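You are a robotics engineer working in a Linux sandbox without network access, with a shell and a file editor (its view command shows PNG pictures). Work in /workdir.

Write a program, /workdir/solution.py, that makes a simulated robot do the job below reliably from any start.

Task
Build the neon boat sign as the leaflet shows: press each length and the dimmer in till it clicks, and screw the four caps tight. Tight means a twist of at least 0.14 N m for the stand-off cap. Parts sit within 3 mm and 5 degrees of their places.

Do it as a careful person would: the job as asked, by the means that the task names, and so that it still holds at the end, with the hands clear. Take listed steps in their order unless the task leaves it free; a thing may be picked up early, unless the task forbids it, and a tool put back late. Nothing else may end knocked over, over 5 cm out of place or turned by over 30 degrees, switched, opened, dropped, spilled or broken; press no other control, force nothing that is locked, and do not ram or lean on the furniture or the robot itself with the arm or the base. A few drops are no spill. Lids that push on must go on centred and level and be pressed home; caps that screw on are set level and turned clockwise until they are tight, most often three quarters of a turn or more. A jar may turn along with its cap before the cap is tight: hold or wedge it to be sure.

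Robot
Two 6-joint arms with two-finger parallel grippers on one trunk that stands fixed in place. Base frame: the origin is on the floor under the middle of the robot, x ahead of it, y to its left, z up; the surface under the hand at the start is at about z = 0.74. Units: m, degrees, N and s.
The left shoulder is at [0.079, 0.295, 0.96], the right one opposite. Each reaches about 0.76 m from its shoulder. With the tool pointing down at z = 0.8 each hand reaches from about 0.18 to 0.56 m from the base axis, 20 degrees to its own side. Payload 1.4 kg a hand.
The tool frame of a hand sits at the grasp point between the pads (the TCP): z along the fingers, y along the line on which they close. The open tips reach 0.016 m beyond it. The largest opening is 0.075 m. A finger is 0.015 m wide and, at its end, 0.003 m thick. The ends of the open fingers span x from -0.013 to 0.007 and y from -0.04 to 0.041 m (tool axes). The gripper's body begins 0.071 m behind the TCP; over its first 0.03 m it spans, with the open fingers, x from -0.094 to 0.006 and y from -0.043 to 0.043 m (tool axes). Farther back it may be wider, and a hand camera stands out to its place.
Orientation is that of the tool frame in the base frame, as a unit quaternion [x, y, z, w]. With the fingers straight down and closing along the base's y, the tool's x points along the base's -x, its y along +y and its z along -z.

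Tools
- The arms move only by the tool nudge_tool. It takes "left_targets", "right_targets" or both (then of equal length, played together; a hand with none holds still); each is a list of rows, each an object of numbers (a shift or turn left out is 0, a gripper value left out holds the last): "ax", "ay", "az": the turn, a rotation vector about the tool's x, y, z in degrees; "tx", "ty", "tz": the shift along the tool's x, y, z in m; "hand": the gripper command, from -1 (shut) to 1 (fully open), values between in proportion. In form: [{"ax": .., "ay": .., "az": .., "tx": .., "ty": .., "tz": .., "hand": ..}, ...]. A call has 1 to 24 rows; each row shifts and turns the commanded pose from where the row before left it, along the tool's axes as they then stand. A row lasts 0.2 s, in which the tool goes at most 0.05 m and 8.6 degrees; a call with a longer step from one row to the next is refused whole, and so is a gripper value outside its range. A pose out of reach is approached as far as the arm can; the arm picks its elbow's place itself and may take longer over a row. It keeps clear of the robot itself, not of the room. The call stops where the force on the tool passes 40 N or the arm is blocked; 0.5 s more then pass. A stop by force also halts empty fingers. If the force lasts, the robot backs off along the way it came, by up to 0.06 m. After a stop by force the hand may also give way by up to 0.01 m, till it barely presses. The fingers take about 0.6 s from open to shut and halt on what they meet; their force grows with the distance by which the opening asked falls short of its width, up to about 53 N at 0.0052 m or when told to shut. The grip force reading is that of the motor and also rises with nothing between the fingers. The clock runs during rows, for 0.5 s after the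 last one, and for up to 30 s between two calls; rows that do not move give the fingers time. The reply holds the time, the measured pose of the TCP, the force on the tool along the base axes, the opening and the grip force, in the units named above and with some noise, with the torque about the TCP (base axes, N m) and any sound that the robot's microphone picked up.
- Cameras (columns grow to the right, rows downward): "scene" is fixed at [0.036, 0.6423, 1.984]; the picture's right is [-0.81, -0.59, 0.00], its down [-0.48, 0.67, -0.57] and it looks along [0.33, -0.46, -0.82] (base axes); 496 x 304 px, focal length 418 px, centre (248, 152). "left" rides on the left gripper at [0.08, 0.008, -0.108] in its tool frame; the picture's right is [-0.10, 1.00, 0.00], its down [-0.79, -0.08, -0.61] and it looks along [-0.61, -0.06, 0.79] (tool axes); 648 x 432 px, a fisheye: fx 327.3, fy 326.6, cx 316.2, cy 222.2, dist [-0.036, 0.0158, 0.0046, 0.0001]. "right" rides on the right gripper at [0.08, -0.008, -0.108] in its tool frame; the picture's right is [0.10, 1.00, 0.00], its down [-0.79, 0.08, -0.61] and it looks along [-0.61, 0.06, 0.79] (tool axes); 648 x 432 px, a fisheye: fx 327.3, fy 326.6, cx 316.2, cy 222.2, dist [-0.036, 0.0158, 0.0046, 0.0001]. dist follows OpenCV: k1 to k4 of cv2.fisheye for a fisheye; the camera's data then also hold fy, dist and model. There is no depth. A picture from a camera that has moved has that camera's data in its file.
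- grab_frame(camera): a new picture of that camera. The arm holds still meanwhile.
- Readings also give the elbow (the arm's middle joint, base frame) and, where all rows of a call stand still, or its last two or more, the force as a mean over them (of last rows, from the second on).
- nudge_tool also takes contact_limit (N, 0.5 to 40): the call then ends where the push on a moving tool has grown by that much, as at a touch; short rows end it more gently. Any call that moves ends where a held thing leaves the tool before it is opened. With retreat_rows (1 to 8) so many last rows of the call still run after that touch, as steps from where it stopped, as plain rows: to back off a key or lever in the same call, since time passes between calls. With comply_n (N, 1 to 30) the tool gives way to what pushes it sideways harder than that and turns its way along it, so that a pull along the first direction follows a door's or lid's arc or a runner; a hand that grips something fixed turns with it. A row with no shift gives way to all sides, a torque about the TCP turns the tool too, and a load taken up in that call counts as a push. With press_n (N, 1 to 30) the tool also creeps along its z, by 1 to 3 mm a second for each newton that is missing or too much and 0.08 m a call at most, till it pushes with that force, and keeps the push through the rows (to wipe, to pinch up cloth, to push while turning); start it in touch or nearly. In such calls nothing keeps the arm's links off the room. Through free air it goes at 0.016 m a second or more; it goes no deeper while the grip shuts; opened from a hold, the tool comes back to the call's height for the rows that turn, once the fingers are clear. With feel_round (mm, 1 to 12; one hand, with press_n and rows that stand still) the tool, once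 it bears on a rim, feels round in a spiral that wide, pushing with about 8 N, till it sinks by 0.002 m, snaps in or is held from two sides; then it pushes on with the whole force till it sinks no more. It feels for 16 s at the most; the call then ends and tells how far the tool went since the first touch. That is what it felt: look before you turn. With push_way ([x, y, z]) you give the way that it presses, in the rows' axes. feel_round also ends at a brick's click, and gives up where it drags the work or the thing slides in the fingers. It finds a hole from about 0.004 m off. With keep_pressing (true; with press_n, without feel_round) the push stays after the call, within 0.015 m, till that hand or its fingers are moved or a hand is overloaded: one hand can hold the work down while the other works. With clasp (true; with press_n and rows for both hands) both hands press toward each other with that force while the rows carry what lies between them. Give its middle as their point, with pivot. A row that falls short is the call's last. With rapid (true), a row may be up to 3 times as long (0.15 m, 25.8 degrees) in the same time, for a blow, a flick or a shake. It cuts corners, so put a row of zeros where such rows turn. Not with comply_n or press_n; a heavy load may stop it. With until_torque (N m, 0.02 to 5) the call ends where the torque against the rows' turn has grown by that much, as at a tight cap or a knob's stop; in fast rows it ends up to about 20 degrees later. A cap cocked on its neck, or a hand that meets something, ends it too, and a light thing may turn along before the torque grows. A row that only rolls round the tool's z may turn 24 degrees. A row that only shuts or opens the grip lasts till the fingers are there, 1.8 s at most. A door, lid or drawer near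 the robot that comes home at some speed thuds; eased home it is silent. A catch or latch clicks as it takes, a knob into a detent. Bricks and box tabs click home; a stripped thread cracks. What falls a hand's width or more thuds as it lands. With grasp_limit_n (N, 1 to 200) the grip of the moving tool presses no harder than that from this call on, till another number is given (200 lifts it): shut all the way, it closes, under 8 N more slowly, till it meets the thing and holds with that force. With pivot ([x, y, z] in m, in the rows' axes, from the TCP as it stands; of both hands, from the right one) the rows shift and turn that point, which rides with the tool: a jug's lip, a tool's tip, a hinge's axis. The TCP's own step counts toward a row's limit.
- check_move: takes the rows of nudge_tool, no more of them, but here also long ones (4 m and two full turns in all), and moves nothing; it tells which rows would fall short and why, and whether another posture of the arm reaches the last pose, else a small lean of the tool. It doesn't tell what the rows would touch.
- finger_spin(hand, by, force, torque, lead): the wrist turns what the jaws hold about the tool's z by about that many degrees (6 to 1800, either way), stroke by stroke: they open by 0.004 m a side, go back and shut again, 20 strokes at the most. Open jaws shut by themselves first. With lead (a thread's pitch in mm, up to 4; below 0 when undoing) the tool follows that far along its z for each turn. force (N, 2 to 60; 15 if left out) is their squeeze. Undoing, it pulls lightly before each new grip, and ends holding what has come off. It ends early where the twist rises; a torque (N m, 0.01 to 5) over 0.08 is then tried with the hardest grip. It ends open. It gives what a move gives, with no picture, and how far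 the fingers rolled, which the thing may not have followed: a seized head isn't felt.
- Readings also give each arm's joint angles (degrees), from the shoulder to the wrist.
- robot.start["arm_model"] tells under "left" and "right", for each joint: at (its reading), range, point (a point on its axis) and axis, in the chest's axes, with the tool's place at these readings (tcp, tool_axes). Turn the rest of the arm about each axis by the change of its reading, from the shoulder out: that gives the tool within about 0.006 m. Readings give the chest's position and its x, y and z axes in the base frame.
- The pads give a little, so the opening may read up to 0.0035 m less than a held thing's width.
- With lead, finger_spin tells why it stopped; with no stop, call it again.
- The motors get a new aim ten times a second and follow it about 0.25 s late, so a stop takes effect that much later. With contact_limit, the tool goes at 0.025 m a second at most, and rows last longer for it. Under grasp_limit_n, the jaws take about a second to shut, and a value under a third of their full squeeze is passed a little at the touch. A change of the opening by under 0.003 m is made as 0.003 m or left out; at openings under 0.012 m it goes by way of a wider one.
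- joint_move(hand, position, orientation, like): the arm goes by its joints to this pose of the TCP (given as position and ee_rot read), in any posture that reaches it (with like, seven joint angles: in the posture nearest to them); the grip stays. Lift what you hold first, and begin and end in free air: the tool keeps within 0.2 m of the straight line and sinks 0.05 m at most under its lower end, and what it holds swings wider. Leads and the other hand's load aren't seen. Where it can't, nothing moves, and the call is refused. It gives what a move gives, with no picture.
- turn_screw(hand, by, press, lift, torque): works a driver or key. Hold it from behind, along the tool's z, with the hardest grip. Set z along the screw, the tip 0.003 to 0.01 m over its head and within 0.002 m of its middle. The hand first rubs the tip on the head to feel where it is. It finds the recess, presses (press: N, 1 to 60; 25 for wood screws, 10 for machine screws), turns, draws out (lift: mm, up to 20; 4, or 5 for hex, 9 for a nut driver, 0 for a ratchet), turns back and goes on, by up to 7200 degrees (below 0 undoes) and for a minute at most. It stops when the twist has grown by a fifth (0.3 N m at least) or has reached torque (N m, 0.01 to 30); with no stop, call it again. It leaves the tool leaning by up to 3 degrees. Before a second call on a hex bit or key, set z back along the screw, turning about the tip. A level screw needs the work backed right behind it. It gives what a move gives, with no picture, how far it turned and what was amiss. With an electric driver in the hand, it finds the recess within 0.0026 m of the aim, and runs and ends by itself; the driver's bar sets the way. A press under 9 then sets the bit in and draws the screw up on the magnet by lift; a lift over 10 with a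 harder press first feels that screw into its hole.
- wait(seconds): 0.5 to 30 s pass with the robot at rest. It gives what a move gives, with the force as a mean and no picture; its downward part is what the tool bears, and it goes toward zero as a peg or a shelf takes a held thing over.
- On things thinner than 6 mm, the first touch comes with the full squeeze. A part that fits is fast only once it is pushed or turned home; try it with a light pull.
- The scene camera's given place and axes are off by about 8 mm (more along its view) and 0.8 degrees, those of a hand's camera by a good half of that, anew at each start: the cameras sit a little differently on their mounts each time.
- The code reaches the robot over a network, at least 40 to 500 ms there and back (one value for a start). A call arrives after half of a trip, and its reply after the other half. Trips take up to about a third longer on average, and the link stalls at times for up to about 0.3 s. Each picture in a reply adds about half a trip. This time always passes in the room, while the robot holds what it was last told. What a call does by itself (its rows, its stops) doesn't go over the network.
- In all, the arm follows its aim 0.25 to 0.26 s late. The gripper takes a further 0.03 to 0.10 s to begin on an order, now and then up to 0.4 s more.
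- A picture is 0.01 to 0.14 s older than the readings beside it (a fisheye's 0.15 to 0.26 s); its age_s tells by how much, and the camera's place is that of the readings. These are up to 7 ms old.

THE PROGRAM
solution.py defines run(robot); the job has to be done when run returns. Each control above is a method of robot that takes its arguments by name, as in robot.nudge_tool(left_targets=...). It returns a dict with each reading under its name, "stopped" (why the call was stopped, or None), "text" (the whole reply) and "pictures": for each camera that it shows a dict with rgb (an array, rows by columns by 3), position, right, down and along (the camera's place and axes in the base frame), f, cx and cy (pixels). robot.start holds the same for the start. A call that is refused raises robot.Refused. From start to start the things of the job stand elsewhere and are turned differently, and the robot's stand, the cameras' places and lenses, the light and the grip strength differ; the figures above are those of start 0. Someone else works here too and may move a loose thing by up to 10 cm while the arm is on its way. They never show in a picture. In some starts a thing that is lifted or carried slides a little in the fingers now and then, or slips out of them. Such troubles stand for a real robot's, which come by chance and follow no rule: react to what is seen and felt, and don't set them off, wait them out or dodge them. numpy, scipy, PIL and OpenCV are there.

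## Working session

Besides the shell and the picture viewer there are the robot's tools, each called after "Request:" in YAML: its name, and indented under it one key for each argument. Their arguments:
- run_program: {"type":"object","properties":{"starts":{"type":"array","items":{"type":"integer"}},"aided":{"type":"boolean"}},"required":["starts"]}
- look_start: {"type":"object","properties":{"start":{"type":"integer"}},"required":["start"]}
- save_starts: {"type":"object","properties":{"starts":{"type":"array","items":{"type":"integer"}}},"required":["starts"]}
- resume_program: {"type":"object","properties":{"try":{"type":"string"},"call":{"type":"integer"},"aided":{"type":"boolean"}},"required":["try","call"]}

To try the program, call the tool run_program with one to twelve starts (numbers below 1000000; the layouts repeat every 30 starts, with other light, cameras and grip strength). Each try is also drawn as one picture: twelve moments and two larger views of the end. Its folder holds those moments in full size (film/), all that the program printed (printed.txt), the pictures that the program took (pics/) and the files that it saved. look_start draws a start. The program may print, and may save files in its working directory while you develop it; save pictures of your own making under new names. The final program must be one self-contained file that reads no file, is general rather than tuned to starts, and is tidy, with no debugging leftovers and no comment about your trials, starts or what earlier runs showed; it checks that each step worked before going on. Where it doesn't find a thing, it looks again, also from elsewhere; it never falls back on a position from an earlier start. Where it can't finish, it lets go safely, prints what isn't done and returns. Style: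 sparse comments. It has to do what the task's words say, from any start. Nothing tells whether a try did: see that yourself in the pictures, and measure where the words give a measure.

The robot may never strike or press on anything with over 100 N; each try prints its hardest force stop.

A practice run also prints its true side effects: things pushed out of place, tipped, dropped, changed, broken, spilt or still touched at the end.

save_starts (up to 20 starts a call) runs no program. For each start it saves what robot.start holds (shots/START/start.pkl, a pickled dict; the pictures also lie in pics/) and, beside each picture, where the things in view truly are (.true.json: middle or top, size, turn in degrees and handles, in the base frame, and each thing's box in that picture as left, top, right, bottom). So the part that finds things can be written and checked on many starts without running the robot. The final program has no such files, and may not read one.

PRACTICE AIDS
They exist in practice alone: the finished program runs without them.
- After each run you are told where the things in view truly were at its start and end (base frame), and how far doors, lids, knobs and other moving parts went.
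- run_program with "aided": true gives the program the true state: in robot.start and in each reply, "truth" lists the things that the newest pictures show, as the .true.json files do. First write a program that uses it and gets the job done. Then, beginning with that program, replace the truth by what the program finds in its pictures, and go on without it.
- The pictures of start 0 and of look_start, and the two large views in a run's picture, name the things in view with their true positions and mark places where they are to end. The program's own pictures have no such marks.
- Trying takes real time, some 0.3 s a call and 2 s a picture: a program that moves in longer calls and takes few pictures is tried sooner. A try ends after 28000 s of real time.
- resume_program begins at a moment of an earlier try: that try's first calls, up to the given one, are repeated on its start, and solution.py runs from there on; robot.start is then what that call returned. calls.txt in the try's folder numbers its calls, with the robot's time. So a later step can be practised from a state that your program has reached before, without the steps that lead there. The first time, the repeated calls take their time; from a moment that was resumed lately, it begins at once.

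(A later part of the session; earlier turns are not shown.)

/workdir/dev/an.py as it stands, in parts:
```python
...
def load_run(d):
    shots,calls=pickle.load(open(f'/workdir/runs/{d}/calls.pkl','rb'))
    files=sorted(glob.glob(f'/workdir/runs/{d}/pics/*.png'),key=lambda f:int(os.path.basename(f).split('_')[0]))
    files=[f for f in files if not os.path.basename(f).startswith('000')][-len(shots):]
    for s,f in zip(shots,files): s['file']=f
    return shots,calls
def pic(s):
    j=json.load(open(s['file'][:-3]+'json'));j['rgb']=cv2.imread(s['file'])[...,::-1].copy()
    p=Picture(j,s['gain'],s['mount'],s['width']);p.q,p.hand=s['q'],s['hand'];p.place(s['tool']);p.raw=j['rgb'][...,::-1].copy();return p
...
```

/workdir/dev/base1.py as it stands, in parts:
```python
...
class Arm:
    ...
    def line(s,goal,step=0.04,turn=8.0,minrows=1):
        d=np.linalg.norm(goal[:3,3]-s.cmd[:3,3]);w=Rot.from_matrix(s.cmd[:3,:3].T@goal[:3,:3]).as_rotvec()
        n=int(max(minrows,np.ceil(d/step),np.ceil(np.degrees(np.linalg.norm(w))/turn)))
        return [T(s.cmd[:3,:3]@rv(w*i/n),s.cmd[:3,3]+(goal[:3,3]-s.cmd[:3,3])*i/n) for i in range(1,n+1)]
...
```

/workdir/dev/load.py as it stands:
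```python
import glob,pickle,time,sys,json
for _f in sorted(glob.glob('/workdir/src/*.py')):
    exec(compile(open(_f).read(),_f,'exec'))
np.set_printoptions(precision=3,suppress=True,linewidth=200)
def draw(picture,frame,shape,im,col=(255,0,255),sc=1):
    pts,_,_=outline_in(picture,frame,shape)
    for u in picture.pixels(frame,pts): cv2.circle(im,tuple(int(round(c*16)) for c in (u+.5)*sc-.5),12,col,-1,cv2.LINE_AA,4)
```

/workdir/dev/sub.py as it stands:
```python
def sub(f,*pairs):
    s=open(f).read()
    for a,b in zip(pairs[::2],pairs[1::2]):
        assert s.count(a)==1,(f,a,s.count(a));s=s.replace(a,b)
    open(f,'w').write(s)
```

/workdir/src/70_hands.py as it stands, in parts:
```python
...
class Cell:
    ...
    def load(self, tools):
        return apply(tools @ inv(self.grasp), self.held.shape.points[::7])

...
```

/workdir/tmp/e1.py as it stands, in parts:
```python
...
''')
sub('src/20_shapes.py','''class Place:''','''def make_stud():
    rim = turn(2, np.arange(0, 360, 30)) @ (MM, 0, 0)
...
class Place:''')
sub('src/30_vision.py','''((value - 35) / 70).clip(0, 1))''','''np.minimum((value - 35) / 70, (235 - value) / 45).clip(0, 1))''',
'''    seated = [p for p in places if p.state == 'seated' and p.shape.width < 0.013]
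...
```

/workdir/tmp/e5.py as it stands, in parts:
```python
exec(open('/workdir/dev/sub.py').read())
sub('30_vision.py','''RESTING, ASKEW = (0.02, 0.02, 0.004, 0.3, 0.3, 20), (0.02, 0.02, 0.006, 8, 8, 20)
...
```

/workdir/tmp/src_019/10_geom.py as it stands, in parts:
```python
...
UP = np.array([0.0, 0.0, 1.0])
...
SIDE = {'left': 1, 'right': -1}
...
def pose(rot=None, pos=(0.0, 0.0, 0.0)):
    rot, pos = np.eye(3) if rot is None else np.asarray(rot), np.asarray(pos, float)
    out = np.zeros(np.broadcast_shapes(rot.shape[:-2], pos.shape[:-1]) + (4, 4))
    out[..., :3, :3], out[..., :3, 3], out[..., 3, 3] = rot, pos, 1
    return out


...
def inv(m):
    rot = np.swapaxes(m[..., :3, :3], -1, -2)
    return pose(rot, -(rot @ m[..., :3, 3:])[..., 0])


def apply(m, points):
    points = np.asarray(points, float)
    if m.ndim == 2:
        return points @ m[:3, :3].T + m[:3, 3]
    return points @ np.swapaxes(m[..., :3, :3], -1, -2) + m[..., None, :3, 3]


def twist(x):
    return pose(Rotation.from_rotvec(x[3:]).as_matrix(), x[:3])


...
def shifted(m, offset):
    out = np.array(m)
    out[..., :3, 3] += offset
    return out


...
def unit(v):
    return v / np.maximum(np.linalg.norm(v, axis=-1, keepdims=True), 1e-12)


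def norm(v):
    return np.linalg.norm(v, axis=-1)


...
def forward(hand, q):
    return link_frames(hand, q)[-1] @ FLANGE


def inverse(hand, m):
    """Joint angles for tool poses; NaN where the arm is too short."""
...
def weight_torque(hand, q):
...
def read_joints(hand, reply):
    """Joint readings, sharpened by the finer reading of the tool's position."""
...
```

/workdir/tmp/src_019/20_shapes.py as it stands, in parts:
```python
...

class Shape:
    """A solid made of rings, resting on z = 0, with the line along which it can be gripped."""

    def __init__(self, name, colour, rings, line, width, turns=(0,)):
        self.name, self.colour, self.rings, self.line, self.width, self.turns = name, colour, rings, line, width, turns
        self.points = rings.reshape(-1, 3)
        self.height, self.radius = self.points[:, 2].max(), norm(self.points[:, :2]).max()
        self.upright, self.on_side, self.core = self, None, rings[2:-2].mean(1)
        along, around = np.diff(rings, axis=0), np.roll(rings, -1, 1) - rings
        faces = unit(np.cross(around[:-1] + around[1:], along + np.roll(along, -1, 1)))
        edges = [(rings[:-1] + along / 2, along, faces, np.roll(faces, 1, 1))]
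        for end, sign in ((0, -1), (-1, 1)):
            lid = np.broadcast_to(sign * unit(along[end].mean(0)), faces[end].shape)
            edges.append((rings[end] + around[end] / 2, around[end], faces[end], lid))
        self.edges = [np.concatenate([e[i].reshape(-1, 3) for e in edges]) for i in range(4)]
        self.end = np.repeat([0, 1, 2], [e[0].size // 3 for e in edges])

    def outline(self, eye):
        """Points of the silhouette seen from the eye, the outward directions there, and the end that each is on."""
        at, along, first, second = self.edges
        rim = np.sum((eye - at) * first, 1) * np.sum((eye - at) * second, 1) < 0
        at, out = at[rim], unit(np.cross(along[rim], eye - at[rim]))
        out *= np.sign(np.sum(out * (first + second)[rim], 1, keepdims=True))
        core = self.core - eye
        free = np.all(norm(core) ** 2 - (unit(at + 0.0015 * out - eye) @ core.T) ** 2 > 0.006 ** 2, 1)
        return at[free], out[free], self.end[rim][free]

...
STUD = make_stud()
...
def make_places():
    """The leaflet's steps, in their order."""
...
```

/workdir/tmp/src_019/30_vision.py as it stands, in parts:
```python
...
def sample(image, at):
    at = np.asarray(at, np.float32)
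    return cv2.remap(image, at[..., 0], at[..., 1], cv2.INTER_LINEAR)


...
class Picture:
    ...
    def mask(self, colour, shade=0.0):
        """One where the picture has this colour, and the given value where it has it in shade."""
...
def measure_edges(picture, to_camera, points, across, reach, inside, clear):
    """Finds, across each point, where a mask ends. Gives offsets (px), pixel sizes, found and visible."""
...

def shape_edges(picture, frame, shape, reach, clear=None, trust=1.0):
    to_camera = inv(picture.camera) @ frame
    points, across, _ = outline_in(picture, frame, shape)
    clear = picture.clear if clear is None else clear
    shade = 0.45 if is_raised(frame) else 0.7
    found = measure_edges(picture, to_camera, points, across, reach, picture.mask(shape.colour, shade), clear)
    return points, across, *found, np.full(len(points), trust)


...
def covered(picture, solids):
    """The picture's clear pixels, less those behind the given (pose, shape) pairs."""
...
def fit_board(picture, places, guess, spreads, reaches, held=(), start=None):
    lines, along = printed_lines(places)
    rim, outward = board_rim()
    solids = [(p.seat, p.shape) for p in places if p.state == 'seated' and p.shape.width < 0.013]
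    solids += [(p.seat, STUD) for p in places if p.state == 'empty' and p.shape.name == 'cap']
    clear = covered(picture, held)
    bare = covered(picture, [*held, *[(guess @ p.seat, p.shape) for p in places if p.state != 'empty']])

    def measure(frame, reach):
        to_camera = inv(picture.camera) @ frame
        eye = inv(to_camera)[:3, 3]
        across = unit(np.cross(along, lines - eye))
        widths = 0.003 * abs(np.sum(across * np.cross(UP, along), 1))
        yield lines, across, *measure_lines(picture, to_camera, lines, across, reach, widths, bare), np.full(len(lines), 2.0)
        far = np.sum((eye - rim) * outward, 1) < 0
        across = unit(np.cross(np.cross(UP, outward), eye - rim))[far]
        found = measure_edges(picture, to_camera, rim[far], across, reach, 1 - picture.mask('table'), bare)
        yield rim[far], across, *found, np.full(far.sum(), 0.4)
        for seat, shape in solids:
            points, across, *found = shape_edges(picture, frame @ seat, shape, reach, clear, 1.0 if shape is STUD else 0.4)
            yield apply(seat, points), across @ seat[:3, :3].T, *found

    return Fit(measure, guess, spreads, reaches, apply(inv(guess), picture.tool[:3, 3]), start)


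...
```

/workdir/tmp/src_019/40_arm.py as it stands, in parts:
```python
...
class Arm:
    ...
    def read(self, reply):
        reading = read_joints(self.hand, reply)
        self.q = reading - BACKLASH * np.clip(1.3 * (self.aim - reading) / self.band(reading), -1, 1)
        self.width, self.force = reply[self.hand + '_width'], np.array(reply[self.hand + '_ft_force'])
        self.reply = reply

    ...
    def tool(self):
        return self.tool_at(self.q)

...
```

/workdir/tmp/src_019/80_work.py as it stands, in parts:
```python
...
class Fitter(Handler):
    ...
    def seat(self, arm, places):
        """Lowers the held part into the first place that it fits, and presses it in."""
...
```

```bash
cd /workdir && cat > tmp/a.py <<'E'
exec(open('/workdir/dev/an.py').read())
for d,lo,hi in (('020_start12',1186,1199),('020_start1',1160,1182)):
    shots,calls=load_run(d);cmd={}
    for c,name,k,r in calls:
        if name=='joint_move':
            cmd[k['hand']]=pose(Rotation.from_quat(k['orientation']).as_matrix(),k['position'])
        if name!='nudge_tool': continue
        h='right' if 'right_targets' in k else 'left'
        if h not in cmd: continue
        T=cmd[h]
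        for x in k[h+'_targets']: T=T@twist(np.r_[x['tx'],x['ty'],x['tz'],np.radians([x['ax'],x['ay'],x['az']])])
        q=read_joints(h,r)
        if lo<=c<=hi: print(c,len(k[h+'_targets']),'G' if 'grasp_limit_n' in k else ' ',q.round(1),(inverse(h,T)-q).round(1),r[h+'_ft_force'],r[h+'_position'][2])
        cmd[h]=T
        if r['stopped'] or 'reach' in r['text']: del cmd[h]
E
python3 tmp/a.py
```

```text
1186 23   [ 24.8  69.7 -49.7  56.1 -27.6  69.1] [ 0.2  1.9 -0.2  0.1 -1.4  1.6] [-10.9, -6.8, 2.8] 0.7866
1187 2   [ 24.6  69.7 -49.9  56.2 -27.6  69. ] [ 0.  -0.1  0.  -0.1  0.1  0.1] [-6.0, -2.0, -0.7] 0.7884
1188 24   [ 12.8  68.9 -52.8  58.5  34.3 -70.9] [-0.6  1.2  0.2  0.4  1.1 -0.6] [-14.2, -1.3, -0.4] 0.8142
1190 4   [ 12.8  71.3 -52.6  58.6  34.5 -71. ] [-0.4  1.6 -0.1  0.2  0.8 -0.4] [-12.5, -0.8, 2.5] 0.7912
1191 3   [ 12.8  71.  -52.8  58.8  34.5 -71.7] [-0.3 -2.5  0.1 -0.   0.6 -0.8] [-1.8, 0.4, -3.2] 0.795
1192 2 G [ 12.8  70.9 -54.6  60.2  34.4 -71.6] [ 0.1  0.   1.6 -1.3  0.   0. ] [0.3, 0.0, 3.2] 0.8035
1193 23   [ 25.1  68.9 -50.4  57.3 -28.4  69.2] [ 0.2  1.7 -0.1  0.9 -1.2  1.2] [-11.4, -6.9, 1.3] 0.7974
1194 2   [ 24.9  69.1 -51.1  57.7 -28.4  69.2] [-0.  -0.4  0.5 -0.5  0.1 -0. ] [-3.4, -1.9, -1.8] 0.799
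1195 24   [ 12.8  68.8 -52.6  57.9  34.2 -70.5] [-0.6  1.5 -0.3  1.1  1.1 -1. ] [-13.5, -0.8, 0.4] 0.8148
1197 3   [ 12.8  71.4 -53.4  58.5  34.3 -70.8] [-0.5  1.3  0.5  0.3  0.9 -0.5] [2.4, 1.1, 2.1] 0.7935
1198 2 G [ 12.9  71.1 -55.6  60.   34.6 -70.6] [ 0.   0.1  2.  -1.5 -0.4 -0.1] [6.3, 0.7, 2.9] 0.8073
1199 2   [ 12.9  70.7 -58.2  60.6  34.7 -70.6] [-0.   0.2  2.3 -0.5 -0.1  0. ] [-13.0, -2.5, -0.2] 0.8244
1161 3   [  4.2  57.5 -33.5  57.3  12.7 -70.4] [ 0.5 -2.   0.9  0.6  0.7  0.7] [8.6, -0.4, -1.1] 0.8122
1162 4   [  4.2  60.3 -33.3  57.2  12.7 -70.4] [0.4 1.5 0.5 0.6 0.6 0.6] [-3.2, -0.4, 1.9] 0.7872
1163 2 G [  3.9  60.1 -34.2  57.8  12.7 -70.4] [ 0.  -0.2  0.7 -0.8 -0.1 -0.1] [-3.1, 0.6, 0.0] 0.7927
1164 24   [  2.8  59.8 -33.2  57.4 -10.3  69.6] [-0.   1.3  0.2 -0.2  0.1  1.4] [-8.0, -1.3, 1.9] 0.7913
1165 2   [  2.7  59.7 -33.3  57.5 -10.3  69.6] [ 0.1 -0.3 -0.1 -0.2 -0.  -0.1] [-6.0, -0.5, -0.6] 0.7923
1166 24   [  3.8  57.5 -33.8  57.5  12.4 -70.3] [ 0.4 -2.4  1.3  0.5  1.1 -0.8] [8.6, 0.0, -1.8] 0.8132
1167 2   [  3.8  57.5 -33.5  57.5  12.5 -71.1] [ 0.4 -2.4  1.1  0.5  1.1 -0.6] [12.2, 0.1, -1.2] 0.8124
1169 2   [  4.1  57.4 -33.4  57.4  13.1 -72.2] [ 0.5 -2.   0.7  0.5  0.9 -0.7] [4.7, -0.2, -1.2] 0.8124
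1170 5   [  4.1  60.  -33.1  57.2  13.1 -72.2] [ 0.4  1.8  0.3  0.6  0.8 -0.6] [0.2, 0.0, 1.5] 0.789
1171 2 G [  3.9  59.9 -33.1  57.   12.9 -72.2] [-0.  -0.3 -0.2  0.1  0.1  0.1] [-5.9, 0.4, -0.2] 0.7899
1172 24   [  2.8  60.  -33.   56.9 -10.2  67.8] [ 0.1  1.8 -0.6  0.3 -0.2  1.6] [-9.4, -0.7, 2.2] 0.7887
1173 2   [  2.8  59.9 -33.1  56.9 -10.2  67.8] [-0.1 -0.2 -0.1 -0.1  0.  -0. ] [-8.4, -0.6, -1.2] 0.7903
1174 24   [  3.6  57.9 -34.5  57.8  12.6 -70.8] [ 0.4 -2.7  1.9  0.3  1.  -1. ] [10.9, -0.9, -1.0] 0.8131
1175 1   [  3.7  57.9 -34.4  57.8  12.6 -71. ] [ 0.4 -2.6  1.8  0.4  1.  -0.8] [10.1, -0.2, -1.2] 0.8131
1177 3   [  4.2  58.8 -34.2  57.8  12.7 -70.8] [0.5 1.3 1.3 0.3 0.7 1. ] [-1.2, 0.0, 1.5] 0.8046
1178 3   [  4.2  58.5 -34.3  57.9  13.2 -71.7] [ 0.4 -2.9  1.2  0.2  0.8 -0.5] [4.7, 0.9, -1.4] 0.807
1179 3   [  4.2  58.5 -34.4  57.9  13.2 -71.6] [ 0.3 -2.8  1.   0.1  0.7  1. ] [6.3, 0.3, -2.1] 0.8074
1180 4   [  4.1  60.8 -34.1  57.7  13.2 -71.6] [0.3 1.5 0.6 0.2 0.6 0.8] [-4.7, 0.1, 1.0] 0.7863
1181 3   [  4.1  60.6 -35.6  58.3  13.2 -71.6] [ 0.3 -2.7  2.  -0.4  0.5  0.9] [-0.5, -0.2, -2.5] 0.7952
1182 3   [  4.2  62.  -36.2  60.2  12.7 -71.3] [ 0.5  1.1  2.2 -0.1 -1.   1. ] [-5.3, 0.1, 2.7] 0.7856
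```

```bash
cd /workdir && cat > tmp/fr.py <<'E'
exec(open('/workdir/dev/an.py').read())
D=[]
for d in sys.argv[1:]:
    shots,calls=pickle.load(open(f'/workdir/runs/{d}/calls.pkl','rb'));cmd={};lastq={}
    for c,name,k,r in calls:
        if name=='grab_frame': continue
        if name=='joint_move':
            cmd[k['hand']]=pose(Rotation.from_quat(k['orientation']).as_matrix(),k['position'])
        if name=='nudge_tool':
            h='right' if 'right_targets' in k else 'left'
            if h in cmd:
                Ts=[cmd[h]]
                for x in k[h+'_targets']: Ts.append(Ts[-1]@twist(np.r_[x['tx'],x['ty'],x['tz'],np.radians([x['ax'],x['ay'],x['az']])]))
                q=read_joints(h,r);A=inverse(h,np.array(Ts));cmd[h]=Ts[-1]
                if r['stopped'] or 'reach' in r['text']: del cmd[h]
                elif h in lastq: D.append((d,h,c,lastq[h],q,A,weight_torque(h,q),r[h+'_position'][2],r[h+'_width'],any('hand' in x for x in k[h+'_targets'])))
        for h in SIDE: lastq[h]=read_joints(h,r)
pickle.dump(D,open('/workdir/tmp/fric2.pkl','wb'))
E
python3 tmp/fr.py 020_start1 020_start10 020_start12 020_start28 018_start4 018_start6 018_start3; cat > tmp/a.py <<'E'
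import pickle,numpy as np
np.set_printoptions(precision=2,suppress=True,linewidth=200)
D=pickle.load(open('/workdir/tmp/fric2.pkl','rb'))
for j,bins in ((2,(0,3,4,4.6,5.2,9)),):
  for key in sorted({x[:2] for x in D}):
    out=[]
    for lo,hi in zip(bins,bins[1:]):
        s=''
        for sg in (-1,1):
            v=[]
            for d,h,c,q0,q,A,tau,z,w,g in D:
                if (d,h)!=key or z<.8 or not lo<=abs(tau[j])<hi: continue
                a=A[:,j];st=np.diff(a);st=st[abs(st)>.02]
                if len(st)<2 or sg*st[-1]<0: continue
                run=0
                for x in st[::-1]:
                    if x*sg<0: break
                    run+=abs(x)
                if run>4.5: v.append(a[-1]-q[j])
            s+=' %5.2f±%.2f(%2d)'%(np.median(v),np.std(v),len(v)) if len(v)>2 else ' '*15
        out.append(s)
    print(key[0][1:].replace('_start','/'),key[1][0],' |'.join(out))
print(np.percentile([abs(x[6][2]) for x in D],(1,25,50,75,99)))
E
python3 tmp/a.py
```

```text
18/3 l                                |                               |                               | -1.17±0.16( 4)                | -1.30±0.34(12)  0.84±0.31( 7)
18/3 r                                |                               |                               | -1.04±0.32( 3)  0.84±0.18( 5) | -1.30±0.27(10)  1.24±0.44( 4)
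18/4 l                                |                               |                               | -1.09±0.30( 6)  0.96±0.39( 4) | -1.33±0.44(13)  0.71±0.30(12)
18/4 r                                |                               |                               |                               | -1.17±0.80(15)  0.76±0.24( 9)
18/6 l                                |                               |                               | -1.22±0.23( 9)                | -0.99±0.38(12)  0.91±0.34(14)
18/6 r                                |                               |                               |                               | -1.10±0.30(10)  0.67±0.19( 6)
20/1 l                                |                               | -1.05±0.09( 7)  0.79±0.23(13) | -1.26±0.41(20)  0.80±0.42(28) | -1.03±1.12(43)  0.88±0.63(37)
20/1 r                                |                 0.64±0.21( 9) | -1.09±0.15( 3)  0.86±0.25( 4) | -1.22±0.28(16)  0.89±0.30(36) | -1.17±0.91(74)  0.88±0.58(23)
20/10 l                                |                               | -0.99±0.18( 6)                | -1.29±0.59( 9)  0.75±0.22( 9) | -1.46±0.98(41)  0.65±0.30(30)
20/10 r                                |                               |                 0.78±0.12( 4) | -1.11±0.30(10)  0.70±0.29(17) | -1.18±0.60(55)  0.96±0.43(50)
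20/12 l                                |                               | -1.36±0.19( 5)  0.80±0.15( 6) | -1.27±0.23(17)  0.88±0.25(19) | -1.22±0.77(51)  1.11±0.41(53)
20/12 r                                |                               |                               | -1.24±0.30( 7)  0.74±0.43(24) | -0.88±0.73(65)  0.85±0.50(44)
20/28 l                                | -1.21±0.09( 3)  0.53±0.19( 4) | -1.13±0.16( 6)  0.95±0.17( 6) | -1.13±0.26(26)  0.84±0.35(17) | -1.00±0.81(27)  0.84±0.56(31)
20/28 r                                |                               |                 1.04±0.18( 6) | -1.35±0.21(11)  0.69±0.28(19) | -1.17±0.74(45)  0.89±0.38(40)
[3.19 4.77 5.33 5.66 6.25]
```

```bash
cd /workdir && cat > tmp/a.py <<'E'
exec(open('/workdir/dev/an.py').read())
import re
rows_=[]
for f in sorted(glob.glob('/workdir/runs/0*/calls.pkl')):
    d=f.split('/')[3]
    if d[:3]<'016' or d[:3]=='019': continue
    shots,calls=pickle.load(open(f,'rb'));cmd={};lq={};lt=0
    for c,name,k,r in calls:
        if name=='joint_move':
            cmd[k['hand']]=pose(Rotation.from_quat(k['orientation']).as_matrix(),k['position'])
        if name=='nudge_tool':
            h='right' if 'right_targets' in k else 'left'
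            if h in cmd:
                T=cmd[h];Ts=[T]
                for x in k[h+'_targets']:
                    T=T@twist(np.r_[x['tx'],x['ty'],x['tz'],np.radians([x['ax'],x['ay'],x['az']])]);Ts.append(T)
                blocked='blocked' in (r['stopped'] or '')
                q=lq[h] if blocked else read_joints(h,r);M=forward(h,q)
                e=norm(np.array(Ts)[:,:3,3]-M[:3,3])*1000;lead=inverse(h,T)-q
                if len(Ts)<9 and (blocked or (not r['stopped'] and 'reach' not in r['text'] and e[-1]>112)): rows_.append((blocked,e,lead,q,d,c,r['time_s']-lt,r[h+'_ft_force']))
                cmd[h]=T
                if r['stopped'] or 'reach' in r['text']: del cmd[h]
        if name!='grab_frame':
            lt=r['time_s']
            for h in SIDE: lq[h]=read_joints(h,r)
for x in sorted(rows_,key=lambda x:(x[0],x[2][3]))[-30:]: print('BLK' if x[0] else 'ok ',x[1].round(),x[2].round(1),'q3 %.0f'%x[3][2],x[4][1:],x[5],'%.1fs'%x[6])
E
python3 tmp/a.py
```

```text
ok  [ 93. 112. 131. 131.] [ 0.2  9.   4.9  5.9  1.5 -0.1] q3 -23 20_start10 228 1.5s
ok  [ 94. 113. 132. 132.] [ 0.1  9.4  4.8  6.3 -4.1 -0.1] q3 -33 17_start3 136 1.4s
ok  [ 71.  92. 112. 112.] [-0.3  6.8  4.1  6.3 -1.2 -0.7] q3 -33 20_start10 448 1.4s
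ok  [ 93. 111. 129. 129.] [-0.   9.3  4.8  6.4 -0.9  0.5] q3 -27 20_start28 381 1.4s
ok  [142. 149. 149.] [-0.  10.   5.5  6.8 -4.  -0.3] q3 -35 16_start0 284 1.3s
ok  [ 94. 113. 131. 131.] [-0.1  8.9  4.8  6.9 -3.9 -0.4] q3 -21 17_start4 69 1.3s
ok  [ 79. 119. 119.] [-0.   7.5  3.9  7.  -4.2 -0.2] q3 -40 17_start0 107 1.3s
ok  [104. 124. 124.] [-0.   7.9  4.4  7.3 -2.7 -0.2] q3 -35 16_start0 282 1.3s
ok  [100. 119. 138. 138.] [0.1 9.4 5.4 7.3 0.5 0.3] q3 -32 20_start12 394 1.5s
ok  [ 97. 119. 140. 140.] [ 0.   9.2  5.2  7.5 -1.3  0.1] q3 -30 20_start12 770 1.6s
ok  [108. 127. 147. 147.] [-0.3  9.4  5.1  7.5 -3.1 -1.2] q3 -32 20_start10 449 1.5s
ok  [ 79. 101. 123. 123.] [0.1 7.1 4.4 7.6 3.3 0.1] q3 -38 17_start4 263 1.2s
ok  [ 93. 112. 130. 130.] [-0.1  8.7  4.9  7.7  3.6  0.8] q3 -12 20_start28 661 1.3s
ok  [107. 126. 145. 145.] [-0.2  9.6  5.1  7.7 -3.9 -0.6] q3 -36 17_start0 135 1.5s
ok  [ 97. 137. 137.] [0.1 9.  5.1 7.7 1.5 0.1] q3 -18 20_start10 328 1.3s
ok  [109. 129. 148. 148.] [-0.2  9.5  5.4  7.7 -2.8 -0.4] q3 -32 18_start4 141 1.4s
ok  [122. 142. 142.] [-0.   9.1  5.2  8.3 -3.1 -0.2] q3 -35 16_start0 283 1.2s
ok  [104. 125. 125.] [0.2 7.9 4.3 8.7 4.1 0.6] q3 7 20_start12 342 1.4s
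ok  [ 89. 109. 129. 129.] [-0.   7.1  4.2  9.1  0.2 -0.1] q3 -23 17_start4 117 1.3s
BLK [121. 117. 113. 110. 107. 104. 102. 102.] [ -0.6   9.8   3.9 -10.   -1.5  -1.3] q3 -38 17_start4 149 1.4s
BLK [ 86. 107. 128. 128.] [ 0.1  7.3  4.3  8.6 -3.  -0.1] q3 -27 17_start4 92 1.8s
BLK [ 90. 113. 136. 136.] [0.1 7.7 4.5 8.9 3.4 0.6] q3 -44 20_start12 826 2.0s
BLK [129. 145. 162. 162.] [0.6 9.7 5.4 9.3 2.3 0.6] q3 -23 17_start4 118 1.7s
BLK [ 88. 110. 131. 131.] [0.  7.3 4.4 9.4 1.8 0. ] q3 -24 17_start4 106 1.8s
BLK [ 93. 116. 139. 139.] [ 0.4  7.7  4.5  9.5 -0.8  0.5] q3 -38 20_start12 812 2.0s
BLK [100. 122. 122.] [-0.   6.6  4.   9.6  6.2 -0.3] q3 -8 16_start3 129 1.7s
BLK [100. 122. 122.] [ 0.   6.6  4.   9.6  6.2 -0.2] q3 -8 16_start3 149 1.7s
BLK [100. 122. 122.] [-0.   6.6  4.   9.6  6.  -0.3] q3 -8 16_start3 116 1.7s
BLK [ 93. 115. 137. 137.] [-0.1  7.8  4.6  9.7  1.   0.4] q3 -42 20_start12 837 2.1s
BLK [ 98. 120. 141. 141.] [-0.5  7.6  4.3  9.8 -0.3  0.1] q3 -27 20_start12 850 2.1s
```

```bash
cd /workdir && cp -r src tmp/src_020 && cat dev/sub.py && cat > tmp/ed2.py <<'E'
exec(open('/workdir/dev/sub.py').read())
sub('20_shapes',
"""        self.upright, self.on_side, self.core = self, None, rings[2:-2].mean(1)
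""","""        self.upright, self.on_side, self.core, self.centre = self, None, rings[2:-2].mean(1), line.mean(0)
""",
"""        core = self.core - eye
        free = np.all(norm(core) ** 2 - (unit(at + 0.0015 * out - eye) @ core.T) ** 2 > 0.006 ** 2, 1)
""","""        free = in_view(eye, at + 0.0015 * out, self.core, -np.inf)
""",
"""class Shape:
""",'''def in_view(eye, points, cores, lead=0.012):
    """Whether the rays to the points pass by the lengths with these cores, as far as they lie by the lead before them."""
    along = unit(points - eye) @ (cores - eye).T
    return ~np.any((norm(cores - eye) ** 2 - along ** 2 < 0.006 ** 2) & (along < norm(points - eye)[:, None] - lead), 1)


class Shape:
''')
sub('30_vision',
"""    return cv2.remap(image, at[..., 0], at[..., 1], cv2.INTER_LINEAR)
""","""    if not at.size:
        return np.zeros(at.shape[:2] + image.shape[2:], np.float32)
    return cv2.remap(image, at[..., 0], at[..., 1], cv2.INTER_LINEAR)
""",
"""    clear = covered(picture, held)
""","""    cores = np.concatenate([apply(seat, shape.core) for seat, shape in solids] + [np.zeros((0, 3))])
    clear = covered(picture, held)
""",
"""            points, across, *found = shape_edges(picture, frame @ seat, shape, reach, clear, 1.0 if shape is STUD else 0.4)
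            yield apply(seat, points), across @ seat[:3, :3].T, *found
""","""            points, across, offset, size, found, visible, trust = shape_edges(picture, frame @ seat, shape, reach, clear)
            points, across = apply(seat, points), across @ seat[:3, :3].T
            free, mirrored = in_view(eye, points + 0.0015 * across, cores), across[:, 2] < -0.5
            yield points, across, offset, size, found & free, visible & free & ~mirrored, trust * (1.0 if shape is STUD else 0.4)
""",
"""def shape_edges(picture, frame, shape, reach, clear=None, trust=1.0):""","""def shape_edges(picture, frame, shape, reach, clear=None):""",
"""    return points, across, *found, np.full(len(points), trust)""","""    return points, across, *found, np.ones(len(points))""",
"""        across = unit(np.cross(np.cross(UP, outward), eye - rim))[far]
        found = measure_edges(picture, to_camera, rim[far], across, reach, 1 - picture.mask('table'), bare)
        yield rim[far], across, *found, np.full(far.sum(), 0.4)
""","""        across = unit(np.cross(np.cross(UP, outward), eye - rim))[far]
        offset, size, found, visible = measure_edges(picture, to_camera, rim[far], across, reach, 1 - picture.mask('table'), bare)
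        yield rim[far], across, offset, size, found, visible & (eye[2] > 0.3 * norm(eye - rim[far])), np.full(far.sum(), 0.4)
""")
E
python3 tmp/ed2.py; cat > tmp/bs.py <<'E'
exec(open('/workdir/dev/an.py').read())
rng=np.random.default_rng(0);good=[];bad=[]
for d in sys.argv[1:]:
    shots,_=load_run(d)
    for n,s in enumerate(shots):
        if 'board' not in s or (n%3 and (d,n) not in (('020_start1',113),('020_start1',145),('020_start10',196),('020_start28',282))): continue
        p=pic(s);places=make_places()
        for pl,st in zip(places,s['states']): pl.state=st
        held=[]
        if 'held' in s:
            sh={x.shape.name:x.shape for x in places}[s['held']];held=[(s['tool']@inv(s['grasp']),sh)]
        f=fit_board(p,places,s['board'],(0.004,0.004,0.003,1,1,1),(8,5,3,3),held);good.append((f.share,d,n,f.count))
        r=rng.uniform(.006,.04);a=rng.uniform(0,6.3)
        g=fit_board(p,places,shifted(f.pose,(r*np.cos(a),r*np.sin(a),0)),(0.004,0.004,0.003,1,1,1),(8,5,3,3),held)
        err=norm(apply(inv(g.pose),p.tool[:3,3])-apply(inv(f.pose),p.tool[:3,3]))
        if err>.002: bad.append((round(g.share,2),round(r*1000),round(err*1000),round(f.share,2)))
print(len(good),np.percentile([g[0] for g in good],(0,2,10,50,90)),[(round(g[0],2),*g[1:]) for g in sorted(good)[:6]])
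print(len(bad),sorted(bad)[::-1][:24])
E
OMP_NUM_THREADS=1 python3 tmp/bs.py 020_start1 020_start10 & OMP_NUM_THREADS=1 python3 tmp/bs.py 020_start12 020_start28; wait
```

```text
def sub(f,*pairs):
    s=open(f).read()
    for a,b in zip(pairs[::2],pairs[1::2]):
        assert s.count(a)==1,(f,a,s.count(a));s=s.replace(a,b)
    open(f,'w').write(s)
65 [0.39 0.58 0.62 0.78 0.91] [(0.39, '020_start28', 282, 228), (0.57, '020_start28', 294, 328), (0.6, '020_start12', 339, 207), (0.6, '020_start12', 333, 349), (0.61, '020_start12', 327, 179), (0.61, '020_start12', 354, 209)]
57 [(0.52, 18, 8, 0.84), (0.46, 14, 3, 0.64), (0.38, 16, 11, 0.67), (0.37, 17, 8, 0.64), (0.35, 11, 8, 0.78), (0.33, 11, 15, 0.67), (0.3, 28, 32, 0.87), (0.29, 36, 34, 0.89), (0.29, 7, 7, 0.92), (0.28, 13, 10, 0.89), (0.27, 20, 17, 0.61), (0.26, 27, 28, 0.95), (0.24, 14, 14, 0.63), (0.23, 23, 27, 0.84), (0.22, 24, 23, 0.8), (0.22, 19, 8, 0.61), (0.21, 29, 26, 0.76), (0.21, 20, 13, 0.93), (0.2, 16, 11, 0.86), (0.19, 35, 28, 0.92), (0.19, 27, 27, 0.57), (0.19, 22, 22, 0.64), (0.17, 36, 36, 0.62), (0.17, 30, 37, 0.73)]
78 [0.44 0.45 0.55 0.79 0.89] [(0.44, '020_start1', 145, 122), (0.44, '020_start1', 113, 120), (0.46, '020_start10', 196, 263), (0.46, '020_start1', 138, 139), (0.48, '020_start1', 123, 139), (0.5, '020_start1', 156, 151)]
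61 [(0.62, 13, 6, 0.87), (0.36, 20, 12, 0.68), (0.35, 18, 16, 0.84), (0.29, 39, 34, 0.93), (0.29, 21, 18, 0.82), (0.29, 11, 14, 0.87), (0.28, 22, 22, 0.86), (0.27, 11, 11, 0.89), (0.24, 28, 29, 0.88), (0.23, 36, 38, 0.46), (0.22, 20, 24, 0.83), (0.2, 32, 33, 0.84), (0.2, 27, 33, 0.87), (0.2, 23, 25, 0.74), (0.2, 20, 30, 0.76), (0.18, 36, 33, 0.65), (0.17, 19, 19, 0.84), (0.17, 16, 11, 0.44), (0.17, 15, 8, 0.84), (0.16, 38, 36, 0.62), (0.16, 17, 15, 0.55), (0.15, 24, 30, 0.81), (0.14, 35, 40, 0.52), (0.14, 32, 31, 0.83)]Traceback (most recent call last):
  File "/workdir/tmp/ed2.py", line 2, in <module>
    sub('20_shapes',
    ~~~^^^^^^^^^^^^^
    """        self.upright, self.on_side, self.core = self, None, rings[2:-2].mean(1)
    ^^^^^^^^^^^^^^^^^^^^^^^^^^^^^^^^^^^^^^^^^^^^^^^^^^^^^^^^^^^^^^^^^^^^^^^^^^^^^^^^^^
    ...<13 lines>...
    class Shape:
    ^^^^^^^^^^^^
    ''')
    ^^^^
  File "<string>", line 2, in sub
FileNotFoundError: [Errno 2] No such file or directory: '20_shapes'
```

```bash
cd /workdir; ls; wc -l src/*.py; cat tmp/ed2.py; cat dev/sub.py
```

```text
__pycache__
dev
pics
runs
shots
solution.py
src
start0
tmp
   175 src/10_geom.py
   154 src/20_shapes.py
   434 src/30_vision.py
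   288 src/40_arm.py
   156 src/50_bench.py
   244 src/60_plan.py
   134 src/70_hands.py
   345 src/80_work.py
   107 src/85_caps.py
   142 src/90_job.py
  2179 total
exec(open('/workdir/dev/sub.py').read())
sub('20_shapes',
"""        self.upright, self.on_side, self.core = self, None, rings[2:-2].mean(1)
""","""        self.upright, self.on_side, self.core, self.centre = self, None, rings[2:-2].mean(1), line.mean(0)
""",
"""        core = self.core - eye
        free = np.all(norm(core) ** 2 - (unit(at + 0.0015 * out - eye) @ core.T) ** 2 > 0.006 ** 2, 1)
""","""        free = in_view(eye, at + 0.0015 * out, self.core, -np.inf)
""",
"""class Shape:
""",'''def in_view(eye, points, cores, lead=0.012):
    """Whether the rays to the points pass by the lengths with these cores, as far as they lie by the lead before them."""
    along = unit(points - eye) @ (cores - eye).T
    return ~np.any((norm(cores - eye) ** 2 - along ** 2 < 0.006 ** 2) & (along < norm(points - eye)[:, None] - lead), 1)


class Shape:
''')
sub('30_vision',
"""    return cv2.remap(image, at[..., 0], at[..., 1], cv2.INTER_LINEAR)
""","""    if not at.size:
        return np.zeros(at.shape[:2] + image.shape[2:], np.float32)
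    return cv2.remap(image, at[..., 0], at[..., 1], cv2.INTER_LINEAR)
""",
"""    clear = covered(picture, held)
""","""    cores = np.concatenate([apply(seat, shape.core) for seat, shape in solids] + [np.zeros((0, 3))])
    clear = covered(picture, held)
""",
"""            points, across, *found = shape_edges(picture, frame @ seat, shape, reach, clear, 1.0 if shape is STUD else 0.4)
            yield apply(seat, points), across @ seat[:3, :3].T, *found
""","""            points, across, offset, size, found, visible, trust = shape_edges(picture, frame @ seat, shape, reach, clear)
            points, across = apply(seat, points), across @ seat[:3, :3].T
            free, mirrored = in_view(eye, points + 0.0015 * across, cores), across[:, 2] < -0.5
            yield points, across, offset, size, found & free, visible & free & ~mirrored, trust * (1.0 if shape is STUD else 0.4)
""",
"""def shape_edges(picture, frame, shape, reach, clear=None, trust=1.0):""","""def shape_edges(picture, frame, shape, reach, clear=None):""",
"""    return points, across, *found, np.full(len(points), trust)""","""    return points, across, *found, np.ones(len(points))""",
"""        across = unit(np.cross(np.cross(UP, outward), eye - rim))[far]
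        found = measure_edges(picture, to_camera, rim[far], across, reach, 1 - picture.mask('table'), bare)
        yield rim[far], across, *found, np.full(far.sum(), 0.4)
""","""        across = unit(np.cross(np.cross(UP, outward), eye - rim))[far]
        offset, size, found, visible = measure_edges(picture, to_camera, rim[far], across, reach, 1 - picture.mask('table'), bare)
        yield rim[far], across, offset, size, found, visible & (eye[2] > 0.3 * norm(eye - rim[far])), np.full(far.sum(), 0.4)
""")
def sub(f,*pairs):
    s=open(f).read()
    for a,b in zip(pairs[::2],pairs[1::2]):
        assert s.count(a)==1,(f,a,s.count(a));s=s.replace(a,b)
    open(f,'w').write(s)
```

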